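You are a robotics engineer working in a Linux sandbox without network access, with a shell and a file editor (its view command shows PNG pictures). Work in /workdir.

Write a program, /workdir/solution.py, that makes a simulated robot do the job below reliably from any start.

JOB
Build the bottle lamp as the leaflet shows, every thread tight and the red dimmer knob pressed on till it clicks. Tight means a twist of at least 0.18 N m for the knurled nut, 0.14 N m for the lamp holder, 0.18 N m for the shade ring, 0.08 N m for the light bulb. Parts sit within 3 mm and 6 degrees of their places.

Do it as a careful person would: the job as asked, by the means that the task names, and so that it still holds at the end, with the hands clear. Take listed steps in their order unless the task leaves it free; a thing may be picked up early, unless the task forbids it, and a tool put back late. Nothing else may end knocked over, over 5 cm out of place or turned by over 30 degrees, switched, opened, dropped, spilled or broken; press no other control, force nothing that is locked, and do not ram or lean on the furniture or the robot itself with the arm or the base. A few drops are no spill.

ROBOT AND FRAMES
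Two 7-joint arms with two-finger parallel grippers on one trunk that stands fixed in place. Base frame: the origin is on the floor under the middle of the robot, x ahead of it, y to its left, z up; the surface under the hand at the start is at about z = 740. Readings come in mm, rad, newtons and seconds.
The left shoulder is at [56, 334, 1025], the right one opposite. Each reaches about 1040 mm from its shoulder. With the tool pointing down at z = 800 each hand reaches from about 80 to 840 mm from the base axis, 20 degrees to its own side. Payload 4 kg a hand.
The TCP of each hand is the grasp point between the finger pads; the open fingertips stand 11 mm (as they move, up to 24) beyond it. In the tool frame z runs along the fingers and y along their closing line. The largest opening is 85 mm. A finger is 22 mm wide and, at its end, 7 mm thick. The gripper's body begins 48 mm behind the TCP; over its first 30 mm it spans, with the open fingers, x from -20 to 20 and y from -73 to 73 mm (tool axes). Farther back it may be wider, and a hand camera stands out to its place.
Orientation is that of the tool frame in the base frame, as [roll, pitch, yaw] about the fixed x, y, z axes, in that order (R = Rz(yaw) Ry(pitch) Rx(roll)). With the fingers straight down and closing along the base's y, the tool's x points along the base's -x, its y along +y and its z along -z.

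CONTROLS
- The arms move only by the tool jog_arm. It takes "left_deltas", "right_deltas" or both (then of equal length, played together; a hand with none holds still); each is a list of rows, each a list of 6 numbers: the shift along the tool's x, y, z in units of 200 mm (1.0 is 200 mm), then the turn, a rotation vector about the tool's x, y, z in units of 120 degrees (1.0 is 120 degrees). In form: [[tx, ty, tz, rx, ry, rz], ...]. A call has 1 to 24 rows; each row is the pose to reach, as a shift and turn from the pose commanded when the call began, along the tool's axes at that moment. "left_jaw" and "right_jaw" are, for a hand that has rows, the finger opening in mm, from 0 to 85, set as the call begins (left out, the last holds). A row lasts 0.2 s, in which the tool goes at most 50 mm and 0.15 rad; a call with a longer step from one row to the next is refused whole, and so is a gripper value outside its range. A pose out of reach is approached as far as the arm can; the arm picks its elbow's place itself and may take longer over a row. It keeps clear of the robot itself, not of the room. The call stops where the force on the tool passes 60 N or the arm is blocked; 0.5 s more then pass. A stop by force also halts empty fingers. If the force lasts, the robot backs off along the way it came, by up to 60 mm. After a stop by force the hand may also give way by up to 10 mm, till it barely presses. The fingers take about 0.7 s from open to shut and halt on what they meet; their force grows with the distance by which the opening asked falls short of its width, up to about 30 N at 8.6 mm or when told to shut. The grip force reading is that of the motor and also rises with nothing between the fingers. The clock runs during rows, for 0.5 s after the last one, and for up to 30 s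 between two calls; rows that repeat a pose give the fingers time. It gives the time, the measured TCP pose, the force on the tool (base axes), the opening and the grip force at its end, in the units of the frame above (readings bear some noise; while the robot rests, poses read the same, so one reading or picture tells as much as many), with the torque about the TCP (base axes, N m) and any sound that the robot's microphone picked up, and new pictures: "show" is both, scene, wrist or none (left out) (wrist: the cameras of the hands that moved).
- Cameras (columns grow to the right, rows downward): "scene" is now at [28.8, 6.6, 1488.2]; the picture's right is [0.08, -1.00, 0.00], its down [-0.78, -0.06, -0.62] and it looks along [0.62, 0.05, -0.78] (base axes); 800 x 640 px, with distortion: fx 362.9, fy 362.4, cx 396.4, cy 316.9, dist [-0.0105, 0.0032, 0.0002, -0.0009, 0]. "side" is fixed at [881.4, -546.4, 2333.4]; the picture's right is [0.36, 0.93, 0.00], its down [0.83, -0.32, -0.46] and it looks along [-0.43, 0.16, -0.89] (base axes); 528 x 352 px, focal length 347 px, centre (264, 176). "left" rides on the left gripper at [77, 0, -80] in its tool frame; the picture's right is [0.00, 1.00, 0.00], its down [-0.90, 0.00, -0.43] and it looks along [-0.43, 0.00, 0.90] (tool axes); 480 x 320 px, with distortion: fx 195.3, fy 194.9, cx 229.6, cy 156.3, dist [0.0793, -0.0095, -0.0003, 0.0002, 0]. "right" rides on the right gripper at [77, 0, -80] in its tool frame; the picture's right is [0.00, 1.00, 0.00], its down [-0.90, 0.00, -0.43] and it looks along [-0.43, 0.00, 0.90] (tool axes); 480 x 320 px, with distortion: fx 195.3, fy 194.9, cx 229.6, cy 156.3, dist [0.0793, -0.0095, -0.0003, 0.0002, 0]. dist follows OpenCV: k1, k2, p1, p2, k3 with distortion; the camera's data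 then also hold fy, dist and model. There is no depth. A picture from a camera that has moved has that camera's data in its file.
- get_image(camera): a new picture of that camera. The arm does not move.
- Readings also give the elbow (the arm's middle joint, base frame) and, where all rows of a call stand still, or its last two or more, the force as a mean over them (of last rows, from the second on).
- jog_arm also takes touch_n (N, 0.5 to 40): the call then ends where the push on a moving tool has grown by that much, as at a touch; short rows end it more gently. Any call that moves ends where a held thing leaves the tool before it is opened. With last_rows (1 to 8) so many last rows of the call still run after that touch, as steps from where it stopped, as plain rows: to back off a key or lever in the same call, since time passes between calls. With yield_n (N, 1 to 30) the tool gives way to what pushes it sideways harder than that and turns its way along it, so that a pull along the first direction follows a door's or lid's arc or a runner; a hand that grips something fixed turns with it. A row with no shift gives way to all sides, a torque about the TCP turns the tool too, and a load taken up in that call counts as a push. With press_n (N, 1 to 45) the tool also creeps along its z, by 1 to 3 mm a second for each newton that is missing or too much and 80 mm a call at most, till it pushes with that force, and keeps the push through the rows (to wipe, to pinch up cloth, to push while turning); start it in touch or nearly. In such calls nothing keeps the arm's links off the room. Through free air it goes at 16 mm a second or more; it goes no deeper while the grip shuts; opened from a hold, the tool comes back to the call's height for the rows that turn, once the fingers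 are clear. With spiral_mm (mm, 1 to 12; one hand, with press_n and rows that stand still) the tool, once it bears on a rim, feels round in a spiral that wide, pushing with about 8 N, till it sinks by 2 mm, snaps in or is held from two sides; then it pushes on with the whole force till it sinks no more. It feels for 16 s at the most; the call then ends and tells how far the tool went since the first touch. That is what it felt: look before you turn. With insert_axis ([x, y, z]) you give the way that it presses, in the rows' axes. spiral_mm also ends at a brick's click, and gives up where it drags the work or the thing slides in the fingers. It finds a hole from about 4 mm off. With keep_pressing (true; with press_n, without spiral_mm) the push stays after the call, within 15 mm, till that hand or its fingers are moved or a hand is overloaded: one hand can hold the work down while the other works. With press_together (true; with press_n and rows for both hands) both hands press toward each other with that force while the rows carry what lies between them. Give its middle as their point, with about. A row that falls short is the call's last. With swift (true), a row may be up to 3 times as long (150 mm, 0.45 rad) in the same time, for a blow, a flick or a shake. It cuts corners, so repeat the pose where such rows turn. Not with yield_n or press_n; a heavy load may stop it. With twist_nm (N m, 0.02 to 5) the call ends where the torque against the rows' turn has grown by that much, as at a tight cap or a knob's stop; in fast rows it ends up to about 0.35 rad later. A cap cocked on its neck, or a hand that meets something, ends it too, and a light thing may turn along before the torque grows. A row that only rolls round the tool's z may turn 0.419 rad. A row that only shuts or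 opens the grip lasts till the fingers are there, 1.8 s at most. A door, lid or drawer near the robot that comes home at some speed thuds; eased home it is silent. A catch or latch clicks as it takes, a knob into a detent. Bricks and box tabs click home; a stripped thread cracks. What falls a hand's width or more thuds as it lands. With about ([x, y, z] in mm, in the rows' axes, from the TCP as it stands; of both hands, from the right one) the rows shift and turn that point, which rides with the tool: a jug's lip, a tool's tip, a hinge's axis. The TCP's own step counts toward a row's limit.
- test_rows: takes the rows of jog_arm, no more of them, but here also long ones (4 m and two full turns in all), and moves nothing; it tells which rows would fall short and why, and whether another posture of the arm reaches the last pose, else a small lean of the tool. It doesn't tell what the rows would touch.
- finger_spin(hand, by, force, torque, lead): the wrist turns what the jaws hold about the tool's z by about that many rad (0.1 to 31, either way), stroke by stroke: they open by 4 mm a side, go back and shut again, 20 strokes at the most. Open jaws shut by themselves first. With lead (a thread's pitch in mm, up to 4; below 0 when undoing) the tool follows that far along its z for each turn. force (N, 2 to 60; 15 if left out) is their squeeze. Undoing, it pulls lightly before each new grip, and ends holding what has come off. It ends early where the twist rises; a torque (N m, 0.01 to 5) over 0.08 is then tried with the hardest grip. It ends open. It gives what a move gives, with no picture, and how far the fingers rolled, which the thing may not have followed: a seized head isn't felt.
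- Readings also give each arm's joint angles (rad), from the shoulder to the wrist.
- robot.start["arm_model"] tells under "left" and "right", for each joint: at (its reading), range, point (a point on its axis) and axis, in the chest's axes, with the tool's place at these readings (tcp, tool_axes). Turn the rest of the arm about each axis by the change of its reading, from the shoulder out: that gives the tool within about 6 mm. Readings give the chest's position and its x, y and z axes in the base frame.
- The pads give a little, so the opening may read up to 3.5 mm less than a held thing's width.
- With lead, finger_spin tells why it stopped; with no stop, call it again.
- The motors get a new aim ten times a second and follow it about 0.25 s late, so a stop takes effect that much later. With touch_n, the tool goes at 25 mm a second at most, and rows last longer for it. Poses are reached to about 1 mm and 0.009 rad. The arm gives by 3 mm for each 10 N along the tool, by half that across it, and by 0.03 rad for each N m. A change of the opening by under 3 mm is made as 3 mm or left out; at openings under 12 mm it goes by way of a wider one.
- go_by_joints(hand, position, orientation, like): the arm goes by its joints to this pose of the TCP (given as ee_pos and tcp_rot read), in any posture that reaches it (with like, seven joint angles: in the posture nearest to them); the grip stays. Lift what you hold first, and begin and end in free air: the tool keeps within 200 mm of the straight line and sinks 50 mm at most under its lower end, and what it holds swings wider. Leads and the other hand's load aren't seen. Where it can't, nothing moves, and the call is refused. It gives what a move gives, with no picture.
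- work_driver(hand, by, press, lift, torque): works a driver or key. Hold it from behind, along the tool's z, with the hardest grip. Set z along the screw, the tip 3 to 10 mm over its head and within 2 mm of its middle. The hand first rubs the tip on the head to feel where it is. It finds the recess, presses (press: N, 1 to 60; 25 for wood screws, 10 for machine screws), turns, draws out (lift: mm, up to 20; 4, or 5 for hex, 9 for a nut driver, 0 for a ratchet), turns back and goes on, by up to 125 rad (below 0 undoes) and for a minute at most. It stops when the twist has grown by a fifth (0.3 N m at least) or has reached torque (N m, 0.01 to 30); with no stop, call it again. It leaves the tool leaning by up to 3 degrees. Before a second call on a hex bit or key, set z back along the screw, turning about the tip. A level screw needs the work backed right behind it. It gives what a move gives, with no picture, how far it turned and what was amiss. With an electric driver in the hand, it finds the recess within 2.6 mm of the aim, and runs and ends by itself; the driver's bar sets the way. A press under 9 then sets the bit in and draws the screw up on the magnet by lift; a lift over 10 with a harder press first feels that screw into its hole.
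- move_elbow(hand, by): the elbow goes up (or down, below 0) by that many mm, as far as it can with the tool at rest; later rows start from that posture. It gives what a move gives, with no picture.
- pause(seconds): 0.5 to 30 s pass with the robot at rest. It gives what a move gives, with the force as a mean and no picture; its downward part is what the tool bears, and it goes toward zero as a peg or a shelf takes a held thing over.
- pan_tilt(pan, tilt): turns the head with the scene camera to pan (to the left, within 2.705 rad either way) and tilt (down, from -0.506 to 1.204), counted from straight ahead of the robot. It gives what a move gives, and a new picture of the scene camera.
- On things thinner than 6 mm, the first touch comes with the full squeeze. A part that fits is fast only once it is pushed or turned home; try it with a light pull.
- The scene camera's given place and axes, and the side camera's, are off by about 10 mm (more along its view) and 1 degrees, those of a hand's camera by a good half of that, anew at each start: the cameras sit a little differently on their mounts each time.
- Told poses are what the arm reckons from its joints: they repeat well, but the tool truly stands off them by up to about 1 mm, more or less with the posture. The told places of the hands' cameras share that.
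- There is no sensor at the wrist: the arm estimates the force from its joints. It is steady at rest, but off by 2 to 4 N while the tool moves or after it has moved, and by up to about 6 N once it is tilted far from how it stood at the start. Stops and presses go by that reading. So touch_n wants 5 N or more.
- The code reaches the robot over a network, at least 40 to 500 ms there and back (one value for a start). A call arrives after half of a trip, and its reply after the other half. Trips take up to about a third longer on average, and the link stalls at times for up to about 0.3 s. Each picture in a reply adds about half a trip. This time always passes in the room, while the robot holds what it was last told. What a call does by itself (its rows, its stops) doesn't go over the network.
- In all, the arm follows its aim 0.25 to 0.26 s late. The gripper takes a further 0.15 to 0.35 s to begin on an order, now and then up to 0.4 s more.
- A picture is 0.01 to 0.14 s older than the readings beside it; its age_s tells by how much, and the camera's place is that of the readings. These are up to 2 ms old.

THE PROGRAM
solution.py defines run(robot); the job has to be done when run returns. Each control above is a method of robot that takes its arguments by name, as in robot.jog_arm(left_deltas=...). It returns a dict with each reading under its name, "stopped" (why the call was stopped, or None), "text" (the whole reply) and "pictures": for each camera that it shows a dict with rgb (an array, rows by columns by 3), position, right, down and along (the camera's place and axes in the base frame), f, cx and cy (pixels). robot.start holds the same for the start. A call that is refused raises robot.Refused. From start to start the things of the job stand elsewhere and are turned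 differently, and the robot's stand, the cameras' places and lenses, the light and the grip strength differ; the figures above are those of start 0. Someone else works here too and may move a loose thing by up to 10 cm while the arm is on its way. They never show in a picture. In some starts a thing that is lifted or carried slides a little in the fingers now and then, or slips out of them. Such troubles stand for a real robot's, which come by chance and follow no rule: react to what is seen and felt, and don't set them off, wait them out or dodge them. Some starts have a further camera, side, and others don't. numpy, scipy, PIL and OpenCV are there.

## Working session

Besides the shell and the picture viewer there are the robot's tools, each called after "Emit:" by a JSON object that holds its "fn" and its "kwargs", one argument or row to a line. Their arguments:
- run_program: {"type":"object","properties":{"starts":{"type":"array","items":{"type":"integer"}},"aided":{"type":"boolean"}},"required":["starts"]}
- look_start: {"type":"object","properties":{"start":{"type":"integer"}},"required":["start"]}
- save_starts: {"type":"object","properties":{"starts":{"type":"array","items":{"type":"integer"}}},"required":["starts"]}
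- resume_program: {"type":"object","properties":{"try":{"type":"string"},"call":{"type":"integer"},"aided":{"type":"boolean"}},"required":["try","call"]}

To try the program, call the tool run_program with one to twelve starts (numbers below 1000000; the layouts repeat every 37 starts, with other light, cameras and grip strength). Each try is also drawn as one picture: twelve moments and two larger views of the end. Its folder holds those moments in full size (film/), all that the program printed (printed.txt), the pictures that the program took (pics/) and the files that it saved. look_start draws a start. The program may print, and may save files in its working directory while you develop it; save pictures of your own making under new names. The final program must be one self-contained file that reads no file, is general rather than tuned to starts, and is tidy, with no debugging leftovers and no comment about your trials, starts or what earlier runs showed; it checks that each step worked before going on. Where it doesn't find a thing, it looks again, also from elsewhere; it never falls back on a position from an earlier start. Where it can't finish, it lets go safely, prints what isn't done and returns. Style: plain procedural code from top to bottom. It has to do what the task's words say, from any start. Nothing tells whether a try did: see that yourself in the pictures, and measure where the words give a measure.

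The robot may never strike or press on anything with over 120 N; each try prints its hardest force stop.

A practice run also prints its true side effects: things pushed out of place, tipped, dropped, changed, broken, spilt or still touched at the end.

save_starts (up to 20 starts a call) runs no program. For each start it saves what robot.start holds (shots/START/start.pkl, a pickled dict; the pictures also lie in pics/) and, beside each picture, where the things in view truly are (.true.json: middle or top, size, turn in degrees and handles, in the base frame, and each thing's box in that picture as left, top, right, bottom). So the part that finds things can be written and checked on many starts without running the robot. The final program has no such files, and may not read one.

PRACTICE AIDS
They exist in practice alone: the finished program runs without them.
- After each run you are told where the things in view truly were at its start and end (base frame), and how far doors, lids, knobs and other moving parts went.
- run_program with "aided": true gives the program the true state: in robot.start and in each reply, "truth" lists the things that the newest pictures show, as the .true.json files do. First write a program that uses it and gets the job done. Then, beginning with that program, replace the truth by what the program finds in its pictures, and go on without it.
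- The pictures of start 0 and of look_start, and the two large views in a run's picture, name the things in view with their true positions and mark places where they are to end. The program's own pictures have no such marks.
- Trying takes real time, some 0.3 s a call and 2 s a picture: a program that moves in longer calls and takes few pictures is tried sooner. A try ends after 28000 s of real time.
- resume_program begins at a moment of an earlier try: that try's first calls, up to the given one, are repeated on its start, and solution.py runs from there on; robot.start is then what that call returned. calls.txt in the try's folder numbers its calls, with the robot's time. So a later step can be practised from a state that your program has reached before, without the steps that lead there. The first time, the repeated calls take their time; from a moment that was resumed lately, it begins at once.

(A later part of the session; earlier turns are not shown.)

```bash
cd /workdir && cat src/f_find.py src/g_world.py
```

```text
# ---------------------------------------------------------------- finding things in pictures

def top_view(views, material, middle, half, height):
    """A grid on the table and how much of a material the views show at that height above it."""
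    ticks = [np.arange(-span, span + 1, 3.0) for span in half]
    flat = middle[:2] + np.stack(np.meshgrid(*ticks, indexing="ij"), -1)
    grid = np.concatenate([flat, rest_height(flat)[..., None] + height], -1)
    total, weight = 0.0, 0.02
    for view in views:
        share = in_sight(view, grid) * np.minimum(1, 350 / np.linalg.norm(grid - eye_of(view)[0], axis=-1)) ** 3
        total, weight = total + share * sample(material_map(view, material), project(view, grid)), weight + share
    return grid, (total / weight).astype(np.float32)


def find_leaflet(views):
    """Finds the line on which the leaflet stands."""
    grid, paper = top_view(views, "white", on_board(270, 150), (210, 480), 3.0)
    local = grid[:61, :161, :2] - grid[30, 80, :2]
    best = (-np.inf,)
    for yaw in np.arange(-24.0, 24.1, 1.5):
        behind, along = local @ level(yaw)[:2], local @ level(yaw + 90)[:2]
        kernel = (np.abs(behind) < 18) * (np.abs(along) < 205) * np.sign(behind)
        votes = cv2.filter2D(paper, -1, kernel.astype(np.float32), borderType=cv2.BORDER_CONSTANT)
        best = max(best, (votes.max(), yaw, votes.argmax()))
    set_frame("leaflet", *grid.reshape(-1, 3)[best[2], :2], best[1])


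def on_table(points):
    """Which points lie on the open part of the table."""
    x, y = seen_from("board", points)
    behind, along = seen_from("leaflet", points)
    return (x > -208) & (x < 330) & (np.abs(y) < np.where(x > 70, 495, 630)) & ((behind < 0) | (np.abs(along) > 300))


def rest_height(points):
    """Height of whatever a small thing would lie on at these points."""
    heights = floor_height(points)
    if "foot" in STATE["parts"]:
        heights = np.where(apart(points, STATE["parts"]["foot"]["centre"]) < 70, FOOT_TOP, heights)
    return heights


def candidates(views, name, tilt, middle, half, count):
    """The places where the views best show a patch of this part's colour and size."""
    standing = tilt in (0, 180)
    height = 28.0 if name == "foot" else min(reach_along(name, leaning(0, tilt), -UP) * (1.6 if standing else 1.0), 65.0)
    size = radius_of(name) if standing else np.sqrt(radius_of(name) * half_height(name))
    grid, shown = top_view(views, LOOKS[name][0], middle, half, height)
    ticks = np.arange(-int(size / 3 + 5), int(size / 3 + 5) + 1) * 3.0
    radii = np.hypot(ticks, ticks[:, None])
    hole = SHAPES[name][:, 0].min() if standing and name != "shade" else 0.0
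    inside, around = (radii < size) & (radii > hole - 1), (radii > size + 3) & (radii < size + 13)
    votes = cv2.filter2D(shown, -1, (inside / inside.sum() - 0.7 * around / around.sum()).astype(np.float32)) * on_table(grid)
    found = []
    while len(found) < count and votes.max() > 0.12:
        peak = grid.reshape(-1, 3)[votes.argmax()]
        found.append((float(votes.max()), peak))
        votes[apart(grid, peak) < 1.3 * size + 6] = 0
    return found


def evidence(view, name, centre, axis, moves, blockers=()):
    """How much of a part the view shows, and for each move of the part how well its colour and its edges fit."""
    inner, areas = surface(view, SHAPES[name], centre, axis, blockers)
    points, outward, behind = outline(view, SHAPES[name], centre, axis, blockers, 3.0)
    if areas.sum() < 0.15 or len(points) < 5:
        return 0.0, np.zeros(len(moves)), np.zeros(len(moves))
    middle = areas @ inner / areas.sum()
    shifts = project(view, middle + moves) - project(view, middle)
    shown = material_map(view, LOOKS[name][0])
    colour = sample(shown, project(view, inner) + shifts[:, None]) @ areas / areas.sum()
    pixels, normals = in_picture(view, points, outward)
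    normals *= np.sign(((project(view, points + outward) - pixels) * normals).sum(1))[:, None]
    if behind.any():
        colour *= 1 - 0.7 * sample(shown, (pixels + 3.0 * normals)[behind] + shifts[:, None]).mean(1)
    weight = areas.sum() * min(1.0, 250 / np.linalg.norm(eye_of(view)[0] - centre)) ** 2
    return weight, colour, edge_votes(view, pixels + shifts[:, None], normals)


def best_move(views, name, centre, axis, moves, blockers=()):
    """Tries these moves of a part; gives how well the best one fits the views, and where it leads."""
    total, weights = 0.0, 0.03
    for view in views:
        weight, colour, edges = evidence(view, name, centre, axis, moves, blockers)
        total, weights = total + weight * colour * (0.3 + edges), weights + weight
    return float(total.max() / weights), centre + moves[total.argmax()]


def level_moves(radius):
    return np.pad(disc(radius, radius / 7), ((0, 0), (0, 1)))


def rated(views, name, centre, axis, blockers=()):
    """A place with how well it suits the views (0 to 1): its edges, its score, and its merit, which also counts its size."""
    total, edges, length, weights = 0.0, 0.0, 0.0, 0.0
    for view in views:
        weight, colour, _ = evidence(view, name, centre, axis, np.zeros((1, 3)), blockers)
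        if weight:
            points, outward, _ = outline(view, SHAPES[name], centre, axis, blockers)
            found = trace(view, points, outward, 1.5)
            sharp = np.mean(found[2] * (np.abs(misfit(view, points, found)) < 0.9 * found[2]))
            total, edges, weights = total + weight * colour[0] * (0.15 + 0.85 * sharp), edges + weight * sharp, weights + weight
            length += weight * len(points) * np.linalg.norm(eye_of(view)[0] - centre) / view["focal"][0]
    score = total / (weights + 0.03)
    flipped = axis[2] < -0.7 and name not in SYMMETRIC and name not in STATE["fallen"]
    merit = score * (length / (weights + 1e-9) / 100) ** 0.25 * (0.75 if flipped else 1.0)
    return dict(lying(centre, axis), edges=edges / (weights + 0.03), score=score, merit=merit)


def best_views(views, name, centre, blockers, count=4):
    """The views that show most of a part."""
    probes = centre + 0.6 * radius_of(name) * np.vstack([UP, circle(1.0, 6) + 0.3 * UP])
    merits = [in_sight(view, probes, blockers).mean() ** 2 / np.linalg.norm(eye_of(view)[0] - centre) for view in views]
    return [views[k] for k in np.argsort(merits)[::-1][:count] if merits[k] > 0]


def settled(name, centre, axis):
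    """Middle and axis of a part that rests on level ground at this spot, about as it is turned."""
    axis = -axis if name in SYMMETRIC and axis[2] < 0 else axis
    tilt = min(LOOKS[name][1], key=lambda tilt: abs(tilt - angle_between(axis, UP)))
    axis = leaning(heading(axis), tilt)
    ground = (floor_height if name == "foot" else rest_height)(centre)
    tips = 4.2 if name == "carrier" and tilt else 0.0
    return np.r_[centre[:2], ground + tips + reach_along(name, axis, -UP)], axis


def ways_to_lean(name, centre, axis):
    """Axes for a part that may lean here: over the board's edge, or on something next to it."""
    extent = max(radius_of(name), half_height(name) * np.hypot(*axis[:2]))
    around = circle(extent, 16)
    heights = floor_height(centre + around)
    if np.ptp(heights) > 0:
        downhill = unit((heights.mean() - heights) @ around)
        return [axis, Rotation.from_rotvec(np.cross(UP, downhill) * np.ptp(heights) / extent).apply(axis)]
    kin = [other for other, place in STATE["parts"].items() if other == name or apart(place["centre"], centre) < 15]
    gap = thing_gaps(centre[None], np.array([extent]), part_posts(kin) + fixtures())[0]
    return [axis] if gap < 2 else []


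def grounded(name, centre, axis):
    """The middle of a part that is let down or raised until it just touches the board or the table."""
    corners = (SHAPES[name][:, None, :1] * circle(1.0, 24) + SHAPES[name][:, None, 1:2] * UP) @ frame_along(axis).T
    centre = centre + 12 * UP
    for _ in range(6):
        centre = centre - floor_gaps(centre + corners, 0.0).min() * UP
    return centre


def fit_leaning(views, name, centre, axis, blockers):
    """Fits a part that may have any tilt but touches the ground."""
    for _ in range(3):
        centre, axis, _ = refine(views, SHAPES[name], grounded(name, centre, axis), axis, (3, 3, 1), (8, 8), (1.75,), blockers)
    centre = refine(views, SHAPES[name], grounded(name, centre, axis), axis, (2, 2, 0), reaches=(1.25,), blockers=blockers)[0]
    return rated(views, name, centre, axis, blockers)


def on_lamp(name, centre):
    """Whether a part with this middle is up on the lamp rather than on the table or the foot."""
    foot = STATE["parts"].get("foot")
    return bool(name != "foot" and foot and apart(centre, foot["centre"]) < 20 and centre[2] > FOOT_TOP + size_of(name) + 3)


def polish(views, name, centre, axis, blockers):
    """Fits a resting part to the edges; it may lean where something can tilt it and the views call for it."""
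    if on_lamp(name, centre):
        best = rated(views, name, *refine(views, SHAPES[name], centre, axis, (2, 2, 0.3), (0.5, 0.5), blockers=blockers)[:2], blockers)
    else:
        rest, rest_axis = settled(name, centre, axis)
        fit = refine(views, SHAPES[name], rest, rest_axis, (3, 3, 0), (0, 8 * (abs(rest_axis[2]) < 0.99)), blockers=blockers)
        best = rated(views, name, *fit[:2], blockers)
        for start in ways_to_lean(name, centre, axis) if name != "foot" else []:
            spot = best_move(views[-2:], name, grounded(name, centre, start), start, level_moves(7.0), blockers)[1]
            fit = fit_leaning(views, name, spot, start, blockers)
            if 0.93 * fit["merit"] > best["merit"]:
                best = dict(fit, merit=0.93 * fit["merit"])
    return dict(best, spoke=find_spoke(views, name, best, blockers)) if name in SPOKED else best


def fit_at(views, name, spot, tilt, blockers):
    """The fits of a part that rests with this tilt near a spot."""
    views = best_views(views, name, spot, blockers)
    if not views:
        return []
    blockers = blocking(views, spot, 2 * size_of(name), blockers)
    turns = [0] if tilt in (0, 180) else range(0, 180 if name in SYMMETRIC else 360, 20)
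    radius = 5 + 0.3 * max(radius_of(name), half_height(name) * (name != "foot"))
    rests = [settled(name, spot, leaning(turn, tilt)) for turn in turns]
    tries = [(*best_move(views[:3], name, centre, axis, level_moves(radius), blockers), axis) for centre, axis in rests]
    tries = sorted(tries, key=lambda entry: -entry[0])[:2]
    return [polish(views, name, best_move(views, name, centre, axis, level_moves(radius / 3), blockers)[1], axis, blockers)
            for score, centre, axis in tries if score > max(0.08, 0.8 * tries[0][0])]


def search(views, name, middle, half, blockers, count=4):
    """The fair fits of a part within a region, one for each spot, the best one first."""
    found = []
    for tilt in LOOKS[name][1]:
        for vote, spot in candidates(views, name, tilt, middle, half, count):
            if vote > 0.6 * max([fit["score"] for fit in found], default=0):
                found += fit_at(views, name, spot, tilt, blockers)
    found = sorted((fit for fit in found if fit["score"] > 0.15), key=lambda fit: -fit["merit"])
    return [fit for k, fit in enumerate(found) if all(apart(fit["centre"], better["centre"]) > 15 for better in found[:k])]


def find_spoke(views, name, place, blockers=()):
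    """The direction of one of the four spokes of the carrier or the shade."""
    frame, turns = frame_along(place["axis"]), np.arange(0.0, 90.0, 1.5)
    radii = np.arange(26, 72, 4) if name == "carrier" else np.arange(14, 40, 3)
    points = np.array([spoke_points(name, dict(place, spoke=frame @ level(turn)), radii) for turn in turns])
    votes = sum((sample(material_map(view, "brass"), project(view, points)) * in_sight(view, points, blockers)).sum(1) for view in views)
    votes = np.maximum(votes - 0.5 * (votes.max() + np.median(votes)), 0)
    return frame @ level(np.degrees(np.angle(votes @ np.exp(4j * np.radians(turns)))) / 4)


def find_shaft(views, blockers=()):
    """Looks for the dimmer's shaft, a light dot on the dark foot, or the knob on it, and notes it; tells whether it stood out."""
    capped = "knob" in STATE["built"]
    section = SHAPES["knob"] if capped else turned(tube(0, 3, 9))
    half = section[:, 1].max()
    middle = np.r_[STATE["parts"]["foot"]["centre"][:2], FOOT_TOP + 2 * half]
    tops = middle + np.vstack([circle(SHAFT_RADIUS + off, 400) for off in (-1, 0, 1)])
    blockers = [*blockers, (*middle[:2], 8.0, FOOT_TOP, STEPS["cup"][1])]
    total, count = 0.0, 0.2
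    for view in views:
        if capped:
            stands_out = sample(material_map(view, "red"), project(view, tops[:, None] + circle(7.0, 8))).mean(1) - 0.4
        else:
            light = np.log(cv2.GaussianBlur(view["rgb"][..., 2], (0, 0), 0.7) + 12)
            stands_out = sample(light, project(view, tops)) - sample(light, project(view, tops[:, None] + circle(7.0, 8))).max(1)
        seen = in_sight(view, tops, blockers)
        total, count = total + seen * stands_out, count + seen
    votes = total / count
    if votes.max() < 0.12:
        return False
    top = tops[votes > votes.max() - 0.02].mean(0) if capped else tops[votes.argmax()]
    top = refine(views, section, top - half * UP, UP, (1.5, 1.5, 0), reaches=(2.0 if capped else 1.25, 1.0), blockers=blockers)[0]
    STATE["shaft"] = (top - middle) * [1, 1, 0]
    if capped:
        STATE["parts"]["knob"] = upright(top)
    return True


# ---------------------------------------------------------------- what lies where

def part_posts(skip=()):
    return [post for name, place in STATE["parts"].items() if name not in skip for post in posts_of(name, place)]


def fixtures():
    """Posts for the bulb's stand and the pegs of the board."""
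    stand = [(*on_board(-30 + x, -150 + y)[:2], 11.0, TABLE_Z, 765.0) for x in (-11, 11) for y in (-11, 11)]
    return stand + [(*on_board(-90, y)[:2], 4.5, TABLE_Z, 760.0) for y in (160, 230, 300)]


def obstacles(skip=()):
    """Posts for all that stands on the table; until it has been surveyed, one big post."""
    return part_posts(skip) + fixtures() if STATE["surveyed"] else [(600.0, 0.0, 600.0, TABLE_Z, 990.0)]


def lamp_parts():
    return ["foot"] + STATE["built"]


def loose_kin(name):
    """The parts, not yet on the lamp, that have the same colour as this one."""
    return [other for other in LOOKS if LOOKS[other][0] == LOOKS[name][0] and other not in STATE["built"]]


def overlap(fits):
    return any(apart(a["centre"], b["centre"]) < 0.8 * (radius_of(m) + radius_of(n))
               for (m, a), (n, b) in itertools.combinations(fits.items(), 2))


def note_place(name, place):
    """Notes where a part is; what is built on the foot goes along with it."""
    STATE["parts"][name] = place
    for built in STATE["built"] if name == "foot" else []:
        before = STATE["parts"][built]
        STATE["parts"][built] = dict(before, centre=np.r_[seat_of(built)["centre"][:2], before["centre"][2]])


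def seat_of(name):
    """The place of a part on the finished lamp, its spokes turned as the leaflet shows them from above."""
    centre = np.r_[STATE["parts"]["foot"]["centre"][:2], STEPS[name][0] + half_height(name)]
    guide = STATE["parts"]["carrier"]["spoke"] if name == "shade" else STATE["shaft"]
    return upright(centre + STATE["shaft"] * (name == "knob"), heading(guide) + 45)


def run_of(name):
    """How far above its seat a part rests before it is screwed or pressed home."""
    return THREADS[name][0] if name in THREADS else 2.0 * (name == "knob")


# ---------------------------------------------------------------- looking

def look(hand):
    STATE["pictures"][hand] = call("get_image", camera=hand)["pictures"][hand]
    STATE["aim"][hand] = None
    return make_view(STATE["pictures"][hand], hand, pose(hand), opening(hand))


def look_at(target, radius, distances, slant, skip=()):
    """Takes a picture of the surroundings of a point, about slant off the vertical, from where little hides it."""
    azimuths, tilts, distances = combinations(np.arange(-180, 180, 20), (-10, 10, 30, 45, 60, 80), distances)
    rots = tool_rot(azimuths, tilts)
    eyes = target - distances[:, None] * (rots @ CAMERA_AXES[:, 2])
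    positions, posts = eyes - rots @ CAMERA_PLACE, obstacles()
    seen = 1 - hidden(eyes[:, None], target + circle(radius, 8), part_posts(skip)).mean(1)
    merits = 50 * seen - 0.4 * np.abs(np.abs(tilts - 25.5) - slant) - 0.06 * distances + jitter(len(rots))
    choices = []
    for hand in HANDS:
        gaps = clearance(hand, positions, rots, 85, posts)
        way = np.linalg.norm(positions - pose(hand)[0], axis=1) + 300 * STATE["parked"][hand]
        total = merits + np.where(gaps > 10, np.minimum(gaps, 28), -np.inf) + reach_merit(hand, [positions], rots) - 0.012 * way
        choices.append((total.max(), hand, total.argmax()))
    merit, hand, best = max(choices)
    if not np.isfinite(merit):
        raise StepFailed("no hand gets a look at it")
    travel(hand, positions[best], rots[best], 85)
    return look(hand)


def survey(_):
    """Looks over the table with both hands, calibrates their cameras and notes where the parts lie."""
    views = []
    for hand, side in zip(HANDS, (1, -1)):
        for eye, azimuth, tilt, jaw in (((520, 290, 1165), 0, 25, 85), ((440, 150, 1130), -60, 8, 40),
                                        ((560, 260, 1150), -75, 50, 85), ((450, 240, 1150), 40, 25, 55)):
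            rot = tool_rot(side * azimuth, tilt)
            travel(hand, np.array(eye) * [1, side, 1] - rot @ CAMERA_PLACE, rot, jaw)
            views.append(look(hand))
    calibrate(views)
    find_leaflet(views)
    find_parts(views)
    if "foot" not in STATE["parts"]:
        hunt("foot")
    STATE["surveyed"] = True


def find_parts(views):
    """Notes the places of all parts, sharing out the spots among those of one colour."""
    for kin in dict.fromkeys(tuple(loose_kin(name)) for name in LOOKS):
        blockers = part_posts()
        fits = [search(views, name, on_board(50, 0), (270, 600), blockers, 2 + len(kin)) + [None] for name in kin]
        shares = [{name: fit for name, fit in zip(kin, share) if fit} for share in itertools.product(*fits)]
        STATE["parts"].update(max((share for share in shares if not overlap(share)),
                                  key=lambda share: sum(fit["merit"] for fit in share.values())))


def review(view, near, skip):
    """Notes which loose parts round a point have been moved."""
    for name, place in list(STATE["parts"].items()):
        if name not in lamp_parts() + skip and apart(place["centre"], near) < 220:
            blockers = part_posts([name])
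            weight, colour, _ = evidence(view, name, place["centre"], place["axis"], level_moves(4.0), blockers)
            if weight > 0.3 and colour.max() < 0.2:
                for fit in search([view], name, place["centre"], (120, 120), blockers, 2)[:1]:
                    if fit["score"] > 0.35:
                        STATE["parts"][name] = fit


def inspect(name):
    """Looks closely at where a part is thought to be and notes which one lies there and how.

    Gives the view if it is this part.
    """
    place, kin = STATE["parts"][name], loose_kin(name)
    skip = lamp_parts() if name == "foot" else [other for other in kin if other in STATE["parts"]
                                                and apart(STATE["parts"][other]["centre"], place["centre"]) < 15]
    spot = place["centre"] - UP * (90 if name == "foot" else 0)
    view = look_at(spot, radius_of(name), 1.5 * size_of(name) + np.array([160, 220, 300]), 35, skip)
    review(view, spot, skip)
    blockers = part_posts(skip)
    fits = [(other, fit) for other in kin for tilt in LOOKS[other][1] for fit in fit_at([view], other, spot, tilt, blockers)]
    fits.append((name, polish([view], name, place["centre"], place["axis"], blockers)))
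    found, fit = max(fits, key=lambda entry: entry[1]["merit"] * (1.08 if entry[0] == name else 1.0))
    if fit["score"] > 0.2 and found == name:
        note_place(name, fit)
        return view
    STATE["lost at"][name] = spot
    if name != "foot":
        del STATE["parts"][name]
    if fit["score"] > 0.3:
        STATE["lost at"][name] = STATE["parts"].get(found, place)["centre"]
        STATE["parts"][found] = fit
    return None


def hunt(name):
    """Looks over the table, from where a part was last seen outward, and gives a close view of it."""
    last = STATE["lost at"].get(name, on_board(0, 0))
    spots = sorted((on_board(x, y) for x in (-110, 130) for y in (-450, -270, -90, 90, 270, 450)), key=lambda spot: apart(spot, last))
    for spot in [np.r_[last[:2], BOARD_Z]] + spots:
        try:
            view = look_at(spot, 70.0, (300, 370, 450), 15)
        except StepFailed:
            continue
        blockers = part_posts(lamp_parts() if name == "foot" else [name])
        for fit in search([view], name, spot, (190, 190), blockers, 6)[:2]:
            note_place(name, fit)
            close = inspect(name)
            if close:
                return close
    raise StepFailed("it is nowhere to be seen")


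def locate(name):
    """Makes sure where a loose part lies and gives a close view of it."""
    return (inspect(name) if name in STATE["parts"] else None) or hunt(name)


def track(name, views):
    """Fits a loose part anew with the last of these views added; tells whether it is still there."""
    place = STATE["parts"][name]
    blockers = blocking(views, place["centre"], 2 * size_of(name), part_posts([name]))
    centre = best_move(views[-1:], name, place["centre"], place["axis"], level_moves(7.0), blockers)[1]
    fits = [polish(views, name, start, place["axis"], blockers) for start in (place["centre"], centre)]
    fit = max(fits, key=lambda fit: fit["score"])
    last = rated(views[-1:], name, fit["centre"], fit["axis"], blockers)
    there = last["score"] > 0.2 or last["edges"] > 0.55
    if there:
        note_place(name, fit)
    return there


def see_lamp(view, blockers=(), skip=()):
    """Fits the foot with all that is built on it to a view and notes where it stands."""
    foot = STATE["parts"]["foot"]
    expected = np.r_[foot["centre"][:2], eye_of(view)[0][2] - 170]
    section = np.vstack([SHAPES[name] + (STATE["parts"][name]["centre"][2] - expected[2]) * np.eye(8)[1]
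                         for name in lamp_parts() if name != "knob" and name not in skip])
    for reach in (0, 120):
        tries = [slide(view, section, expected + [x, y, 0], UP, 12.0, blockers) for x, y in disc(reach, 17.0)]
        starts = [expected] + [start for _, start in sorted(tries, key=lambda entry: -entry[0])[:4]]
        centre, _, support = max((refine([view], section, start, UP, (3, 3, 0), blockers=blockers) for start in starts),
                                 key=lambda fit: fit[2])
        if support > 0.52 and apart(centre, expected) < 5:
            break
    moved = apart(centre, expected) > 10
    if support < (0.5 if moved else 0.35):
        STATE["lamp unsure"] = True
        raise StepFailed("the lamp is not where it was")
    note_place("foot", dict(foot, centre=np.r_[centre[:2], foot["centre"][2]]))
    if moved:
        raise LampMoved("the lamp has been moved")


def see_hold(view):
    """Fits the held part to a view, in case it sits otherwise in the fingers than it was picked up."""
    hand, (position, rot) = view["hand"], view["tool"]
    hold = STATE["held"][hand]
    name, side = hold["name"], rot[:, 1]
    guess = carried(hold, rot, position)
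    pivot = guess["centre"] + (np.mean(GRIPS[name][:2]) - half_height(name)) * guess["axis"]
    across = unit(np.cross(pivot - eye_of(view)[0], side))
    frame = np.array([side, across, np.cross(side, across)]).T

    def fit_from(centre, axis, depth, lean):
        return refine([view], SHAPES[name], centre, axis, (0.2, 2.0, depth), (lean, 0), (2.0, 1.25, 1.25), frame=frame)

    moves = np.arange(-10, 10.1, 0.5)[:, None] * across
    turns = Rotation.from_rotvec(np.radians([0, -7, 7, -15, 15, -25, 25])[:, None] * side).as_matrix()
    tries = [(*best_move([view], name, pivot + turn @ (guess["centre"] - pivot), turn @ guess["axis"], moves), turn @ guess["axis"])
             for turn in turns]
    fits = [fit_from(centre, axis, 0.1, 5.0) for _, centre, axis in sorted(tries, key=lambda entry: -entry[0])[:3]]
    centre, axis, support = fit_from(guess["centre"], guess["axis"], 0, 0 if hold["stood"] else 1.0)
    if max(fit[2] for fit in fits) > support + 0.13:
        centre, axis, support = max(fits, key=lambda fit: fit[2])
    if support < 0.25:
        raise StepFailed("it cannot be made out in the fingers")
    place = {"centre": centre, "axis": axis, "spoke": frame_along(axis, guess["axis"]) @ guess["spoke"]}
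    note_hold(hand, name, place, hold["stood"])
    return place


def note_hold(hand, name, place, stood):
    """Notes a part in the tool frame, and whether it stood upright when it was gripped, which makes its tilt sure."""
    position, rot = pose(hand)
    hold = carried(place, rot.T, -rot.T @ position)
    STATE["held"][hand] = dict(hold, name=name, stood=stood, spheres=spheres_of(name, hold))


def held_place(hand):
    position, rot = pose(hand)
    return carried(STATE["held"][hand], rot, position)


def see_on_lamp(name):
    """Looks for a part on the lamp and notes it there; gives how far it is above its seat, or None if it is not seated."""
    seat, others = seat_of(name), [other for other in lamp_parts() if other != name]
    loose = name in ("knob", "shade")
    view = look_at(seat["centre"], radius_of(name) + 4, 1.5 * size_of(name) + np.array([160, 220, 300]), 0 if name == "shade" else 60, [name])
    hiding = posts_of(name, seat)
    see_lamp(view, hiding[-1:] if name == "shade" else hiding, [name])
    seat = seat_of(name)
    blockers = [post for other in others for post in posts_of(other, STATE["parts"][other], 0.5)]
    blockers = [] if name == "shade" else blocking([view], seat["centre"], 3 * size_of(name), blockers + part_posts(others + [name]))
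    rises = np.arange(-2.0, STEPS[name][1] - STEPS[name][0] + 6, 0.5)
    fits = []
    for moves, price in ((rises[rises < run_of(name) + 3, None] * UP, 1.0), (rises[:, None] * UP, 0.7)):
        centre = best_move([view], name, seat["centre"], UP, level_moves(9.0) if loose else moves, blockers)[1]
        centre = refine([view], SHAPES[name], centre, UP, (3, 3, 0) if loose else (0, 0, 2), blockers=blockers)[0]
        fits.append((price, rated([view], name, centre, UP, blockers)))
    fit = max(fits, key=lambda entry: entry[0] * entry[1]["score"])[1]
    if name in STATE["built"]:
        STATE["built"].remove(name)
    if fit["score"] < 0.2 and fit["edges"] < 0.55:
        STATE["parts"].pop(name, None)
        STATE["lost at"][name] = seat["centre"]
        return None
    spoke = find_spoke([view], name, fit, blockers) if name in SPOKED else fit["spoke"]
    STATE["parts"][name] = dict(fit, spoke=spoke)
    rise = fit["centre"][2] - seat["centre"][2]
    if apart(fit["centre"], seat["centre"]) > (2.0 if name == "shade" else 4.5) or rise > run_of(name) + 3.5:
        return None
    STATE["built"].append(name)
    STATE["parts"][name] = upright(seat["centre"] + np.clip(rise, 0, run_of(name)) * UP, heading(spoke))
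    return rise
```

```bash
cd /workdir && cat src/h_plan.py
```

```text
# ---------------------------------------------------------------- planning

def room(gaps, enough):
    """Merit of gaps: 0 where they are wide enough, and falling steeply once they are closed."""
    return np.minimum(gaps, enough) - enough + 8 * np.minimum(gaps, 0)


def holds(name):
    """Ways to hold a part: the tool's angle to its axis, its middle in the tool frame, and how sure the grip is (0 to 5)."""
    low, high, _ = GRIPS[name]
    width = grip_width(name)
    angles, across, depth = combinations(np.arange(-70, 181, 10), (-6, -3, 0, 3, 6), (2, 3.5, 5, 6.5, 8, 10, 13, 16))
    rots = tool_rot(0, angles)
    spots = np.stack([across, 0 * across, fingertip(width) - depth], 1)
    contact = spots[:, None] + rots[:, None, 2] * np.linspace(-0.5, 0.5, 9)[:, None] * (high - low)
    sure = np.clip(3 - corner_gap(np.abs(contact[..., 0]) - 8, contact[..., 2] - fingertip(width) + 3), 0, 5).mean(1)
    centres = spots - rots[:, 2] * ((low + high) / 2 - half_height(name))
    hand = placed(hand_spheres(width + 4), -(rots @ centres[..., None])[..., 0], rots)
    gaps = post_gaps(*hand, posts_of(name, upright(0 * UP), 0.3))
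    keep = (sure > 1.2) & (gaps[:, :24].min(1) > 1.0) & (gaps[:, 24:].min(1) > 3)
    return angles[keep], centres[keep], sure[keep] - 0.03 * np.abs(across[keep])


def grasps(name):
    """Poses of the tool that hold a loose part with the fingers clear of the floor, with their angles and merits."""
    place = STATE["parts"][name]
    angles, centres, sure = holds(name)
    spheres, rows = hand_spheres(grip_width(name))[:24], []
    for sign in (1, -1) if name in SYMMETRIC else (1,):
        frame = np.array([place["spoke"], np.cross(sign * place["axis"], place["spoke"]), sign * place["axis"]]).T
        for turn in np.arange(45, 360, 90) if name == "carrier" else heading(frame[2]) + np.arange(0, 360, 10):
            rots = frame @ tool_rot(turn, angles)
            positions = place["centre"] - (rots @ centres[..., None])[..., 0]
            usable = (rots[:, 2, 2] < -0.35) & (np.abs(rots[:, 2, 1]) < 0.4) & (floor_gaps(*placed(spheres, positions, rots)).min(1) > 1.2)
            merits = 4 * (sure - 5) - 0.1 * np.abs(angles - GRIPS[name][2]) - 25 * np.abs(rots[:, 2, 1])
            for angle in np.unique(angles[usable]):
                alike = np.flatnonzero(usable & (angles == angle))
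                rows += [(positions[k], rots[k], angle, sign, merits[k]) for k in alike[np.argsort(-merits[alike])[:4]]]
    return [np.array(column) for column in zip(*rows)]


def plan_grasp(name, onward):
    """The best way to pick a part up, or None; onward(hand, name, hold) gives the merit of what is to follow."""
    place, width, posts = STATE["parts"][name], grip_width(name), obstacles([name])
    found = grasps(name)
    if not found:
        return None
    positions, rots, angles, signs, merits = found
    top = place["centre"][2] + reach_along(name, place["axis"], UP)
    lifts = unit(UP - rots[:, :, 1] * rots[:, 2, 1:2]) * np.maximum(top + 36 - positions[:, 2:], 30)
    shut = hand_gaps(positions, rots, width, posts)[1]
    by_jaw = []
    for spare, price in ((16, 0), (8, 3)):
        _, fingers, rest = np.array([hand_gaps(positions + s * lifts, rots, width + spare, posts) for s in (0, 0.5, 1)]).transpose(1, 0, 2)
        by_jaw.append(np.where(np.minimum(fingers[2], rest[2]) > 3, -price, -np.inf)
                      + 2 * room(np.minimum(fingers.min(0), shut), 4) + room(rest.min(0), 14))
    merits = merits + np.max(by_jaw, axis=0) + jitter(len(merits))
    merits = np.array([merits + reach_merit(hand, [positions, positions + lifts, positions + lifts + 25 * UP], rots) - 10
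                       + room(forearm_gaps(hand, positions, rots, posts), 14) for hand in HANDS])
    best, best_merit, tried = None, -120.0, []
    for side, k in zip(*np.unravel_index(np.argsort(-merits, axis=None), merits.shape)):
        if merits[side, k] <= best_merit:
            break
        hold = carried(dict(place, axis=signs[k] * place["axis"]), rots[k].T, -rots[k].T @ positions[k])
        kind = (side, angles[k], round(heading(frame_along(hold["axis"]).T @ hold["spoke"]) % 90 / 10) * (name in SPOKED))
        alike = [centre for other, centre in tried if other == kind]
        if len(alike) < 3 and all(np.linalg.norm(centre - hold["centre"]) > 0.5 for centre in alike):
            tried.append((kind, hold["centre"]))
            merit = merits[side, k] + onward(HANDS[side], name, hold)[0]
            if merit > best_merit:
                best_merit = merit
                best = {"hand": HANDS[side], "hold": hold, "position": positions[k], "rot": rots[k], "lift": lifts[k],
                        "jaw": width + (16 if by_jaw[0][k] >= by_jaw[1][k] else 8), "merit": merit}
    return best


def plan_placing(hand, name, hold):
    """Merit of putting a part on the lamp as it is held, and the pose of the tool just above the lamp."""
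    seat, base = seat_of(name), frame_along(hold["axis"]).T
    turns = np.arange(0, 360, 15)
    rots = turned_by(heading(seat["spoke"]) - heading(base @ hold["spoke"]) + turns) @ base
    down = seat["centre"] + run_of(name) * UP - rots @ hold["centre"]
    rise = STEPS[name][1] + HOVER - STEPS[name][0] - run_of(name)
    stations = [down + height * UP for height in np.linspace(0, rise, 3 + int(rise / 25))] + [down - 45 * rots[:, :, 2]]
    merits = reach_merit(hand, stations + [down + (rise + 20) * UP], rots) - 10 - 20 * (name in SPOKED) * (turns % 90 > 0)
    if np.isfinite(merits).any():
        positions, repeated, posts = np.vstack(stations), np.tile(rots, (len(stations), 1, 1)), obstacles([name])
        _, fingers, rest = hand_gaps(positions, repeated, grip_width(name) + 8, posts)
        rest = np.minimum(rest, forearm_gaps(hand, positions, repeated, posts))
        fingers, rest = (gaps.reshape(len(stations), -1).min(0) for gaps in (fingers, rest))
        merits = merits + 2 * room(fingers, 1) + np.where(rest > 2, room(rest, 12) + 0.03 * (rest - 40), -np.inf) + jitter(len(rots)) / 2
    best = merits.argmax()
    return merits[best], down[best] + rise * UP, rots[best]


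def plan_peek(hand, position, rot):
    """The offset from above the lamp at which the camera sees the lamp past the held part."""
    hold = STATE["held"][hand]
    name, last = hold["name"], lamp_parts()[-1]
    top = np.r_[seat_of(name)["centre"][:2], STEPS[name][1]]
    probes = top + circle(9.0, 8)
    if last not in ("foot", "knob"):
        probes = np.vstack([probes, STATE["parts"][last]["centre"] + circle(radius_of(last) + 3, 8)])
    offsets = np.vstack([circle(radius, 12) + lift * UP for radius in (30, 45, 60, 80, 105, 130) for lift in (3, 30)])
    rots, posts = np.tile(rot, (len(offsets), 1, 1)), obstacles()
    view = make_view(STATE["pictures"][hand], hand, (position, rot), opening(hand))
    seen = in_sight(view, probes - offsets[:, None], posts_of(name, carried(hold, rot, position))).mean(1)
    gaps = np.min([clearance(hand, position + share * offsets, rots, opening(hand), posts) for share in (0.35, 0.7, 1)], axis=0)
    merits = 80 * seen - 0.15 * np.linalg.norm(offsets, axis=1) + 2 * room(gaps, 10) + jitter(len(offsets))
    return offsets[(merits + np.maximum(reach_merit(hand, [position + offsets, position + 0 * offsets], rots), -500)).argmax()]


def plan_spin(position):
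    """Merit, hand and orientation for gripping straight from above at a point."""
    rots = tool_rot(np.arange(-180, 180, 15))
    stations = [np.tile(position + height * UP, (len(rots), 1)) for height in (-10, 30)]
    choices = []
    for hand in HANDS:
        merits = reach_merit(hand, stations, rots) - 0.5 * np.abs(elbow_up(hand, stations[0], rots)[2][:, 6]) - STATE["parked"][hand]
        choices.append((merits.max(), hand, rots[merits.argmax()]))
    return max(choices, key=lambda choice: choice[0])


def plan_push(point):
    """Merit, hand and pose for pressing straight down on a point with the lowest edge of the shut fingertips."""
    azimuths, tilts = combinations(np.arange(-180, 180, 15), (-30, -22, -15, 15, 22, 30, 40))
    rots, posts = tool_rot(azimuths, tilts), obstacles(["knob"])
    edges = np.stack([-10 * np.sign(tilts), 0 * tilts, np.full(len(tilts), fingertip(0))], 1)
    positions = point - (rots @ edges[..., None])[..., 0]
    choices = []
    for hand in HANDS:
        gaps = np.min([clearance(hand, positions + rise * UP, rots, width, posts) for rise, width in ((0, 0), (25, 30))], axis=0)
        merits = (reach_merit(hand, [positions, positions + 25 * UP], rots) + np.where(gaps > 5, room(gaps, 14), -np.inf)
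                  - 0.2 * np.abs(tilts) - 2 * STATE["parked"][hand] + jitter(len(rots)))
        choices.append((merits.max(), hand, positions[merits.argmax()], rots[merits.argmax()]))
    return max(choices, key=lambda choice: choice[0])


def ease_at(spot):
    """How easily a lamp on this spot can be screwed together from above: up to 10, or -inf."""
    return plan_spin(np.r_[spot[:2], STEPS["shade"][1]])[0]


def way_to_slide():
    """A short, free way along the board that takes the lamp to a handy spot."""
    foot, posts = STATE["parts"]["foot"]["centre"], np.array(obstacles(lamp_parts()))
    ways = np.pad(disc(160, 16), ((0, 0), (0, 1)))
    gaps = np.min([(apart((foot + share * ways)[:, None], posts) - posts[:, 2]).min(1) for share in (0.33, 0.67, 1)], axis=0)
    ease = np.array([min(ease_at(foot + way), 6.0) for way in ways])
    overhang = np.maximum(np.abs(seen_from("board", foot + ways).T) + 60 - BOARD_HALF, 0).sum(1)
    return ways[(3 * ease + room(gaps - radius_of("foot"), 10) - overhang - 0.05 * np.linalg.norm(ways, axis=1)).argmax()]


def plan_sliding(way, width):
    """Merit, hand and pose for holding the lamp low down from the side all along a way."""
    azimuths, tilts, heights = combinations(np.arange(-180, 180, 15), (-80, -65, 50, 65, 80), (820, 835, 850))
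    rots, loose = tool_rot(azimuths, tilts), obstacles(lamp_parts())
    positions = np.r_[STATE["parts"]["foot"]["centre"][:2], 0] + heights[:, None] * UP - 4 * rots[:, :, 2]
    before = [positions - back * rots[:, :, 2] for back in (0, 30, 60)]
    after = [station + share * way for station in before for share in (0.5, 1)]
    choices = []
    for hand in HANDS:
        gaps = np.min([clearance(hand, station, rots, width, posts) for stations, posts in ((before, obstacles()), (after, loose))
                       for station in stations], axis=0)
        merits = (reach_merit(hand, before + after, rots) + np.where(gaps > 3, 2 * room(gaps, 10), -np.inf)
                  - 0.1 * (heights - 820) + jitter(len(rots)))
        choices.append((merits.max(), hand, positions[merits.argmax()], rots[merits.argmax()]))
    return max(choices, key=lambda choice: choice[0])


def free_spots(name):
    """The best free spots on the board for a part, and their merits."""
    extent = 83.0 if name == "carrier" else radius_of(name) if name in ("foot", "shade") else size_of(name)
    xs, ys = combinations(*[np.arange(extent + 2 - half, half - extent - 2, 12.0) for half in BOARD_HALF])
    spots, posts = np.array([on_board(x, y) for x, y in zip(xs, ys)]), np.array(obstacles([name]))
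    gaps = (apart(spots[:, None], posts) - posts[:, 2]).min(1) - extent
    shoulders = np.array([apart(spots, STATE["arms"][hand]["shoulder"]) for hand in HANDS])
    merits = np.where(gaps > 6, 0.4 * room(gaps, 45), -np.inf) - 0.05 * np.maximum(shoulders.max(0) - 600, 0) + jitter(len(spots))
    if name == "foot":
        merits -= 0.5 * np.maximum(shoulders.min(0) - 575, 0)
    best = np.argsort(-merits)[:8]
    return spots[best], merits[best] - merits.max()


def plan_setting(hand, name, hold):
    """Merit of setting a part down on a free spot as it is held, upright if that can be, and the pose of the tool there."""
    angle = np.degrees(np.arctan2(hold["axis"][0], -hold["axis"][2]))
    spots, spot_merits = free_spots(name)
    rests = [(tilt, wrap(angle + sign * tilt)) for tilt in LOOKS[name][1] for sign in (1, -1) if (name, tilt) != ("bulb", 0)]
    best, posts = (-np.inf, None, None), obstacles([name])
    for tilt, tool_tilt in set(rests):
        if abs(tool_tilt) < 75:
            which, azimuths = combinations(range(len(spots)), np.arange(-180, 180, 20))
            rots = tool_rot(azimuths, tool_tilt)
            centres = spots[which.astype(int)] + UP * (settled(name, spots[0], rots[0] @ hold["axis"])[0][2] - BOARD_Z)
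            positions = centres - rots @ hold["centre"]
            floor, fingers, rest = hand_gaps(positions, rots, grip_width(name) + 12, posts)
            merits = (spot_merits[which.astype(int)] + reach_merit(hand, [positions, positions + 50 * UP], rots) - 10 - tilt / 6
                      + np.minimum(floor, 0) + room(np.min([fingers, rest, forearm_gaps(hand, positions, rots, posts)], axis=0), 14))
            best = max(best, (merits.max(), positions[merits.argmax()], rots[merits.argmax()]), key=lambda choice: choice[0])
    return best


def plan_passing(giver, name, hold):
    """Merit of passing a part, held by its lower end, to the other hand, and the poses of both hands as they meet."""
    if hold["axis"][2] < 0.99:
        return -np.inf, None, None
    taker, posts, side = other_hand(giver), obstacles([name]), 1.0 if giver == "left" else -1.0
    x, y, z, swing, roll, quarter = combinations((380, 460), (-130, 0, 130), (1000, 1130), (-25, 0, 25), range(-180, 180, 45), (-90, 90))
    centres, azimuths = np.stack([x, y, z], 1), swing - 90 * side
    giving = tool_rot(azimuths, 90) @ turned_by(roll)
    taking = giving @ np.diag([1.0, -1.0, -1.0]) @ turned_by(quarter)
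    low, high, _ = GRIPS[name]
    reach = fingertip(grip_width(name)) + max(low, min((low + high) / 2 - 10, high - 20)) - half_height(name)
    poses = [(giver, centres - giving @ hold["centre"], giving), (taker, centres - reach * taking[:, :, 2], taking)]
    merits = jitter(len(centres))
    for hand, positions, rots in poses:
        stations = [positions - back * rots[:, :, 2] for back in (0, 110)]
        gaps = np.min([hand_gaps(station, rots, 85, posts) for station in stations], axis=(0, 1))
        gaps = np.min([gaps, forearm_gaps(hand, positions, rots, posts), post_gaps(centres, np.full(len(centres), 85.0), posts)], axis=0)
        merits = merits + reach_merit(hand, stations, rots) - 10 + room(gaps, 25)
    best = merits.argmax()
    return merits[best], *[(positions[best], rots[best]) for _, positions, rots in poses]
```

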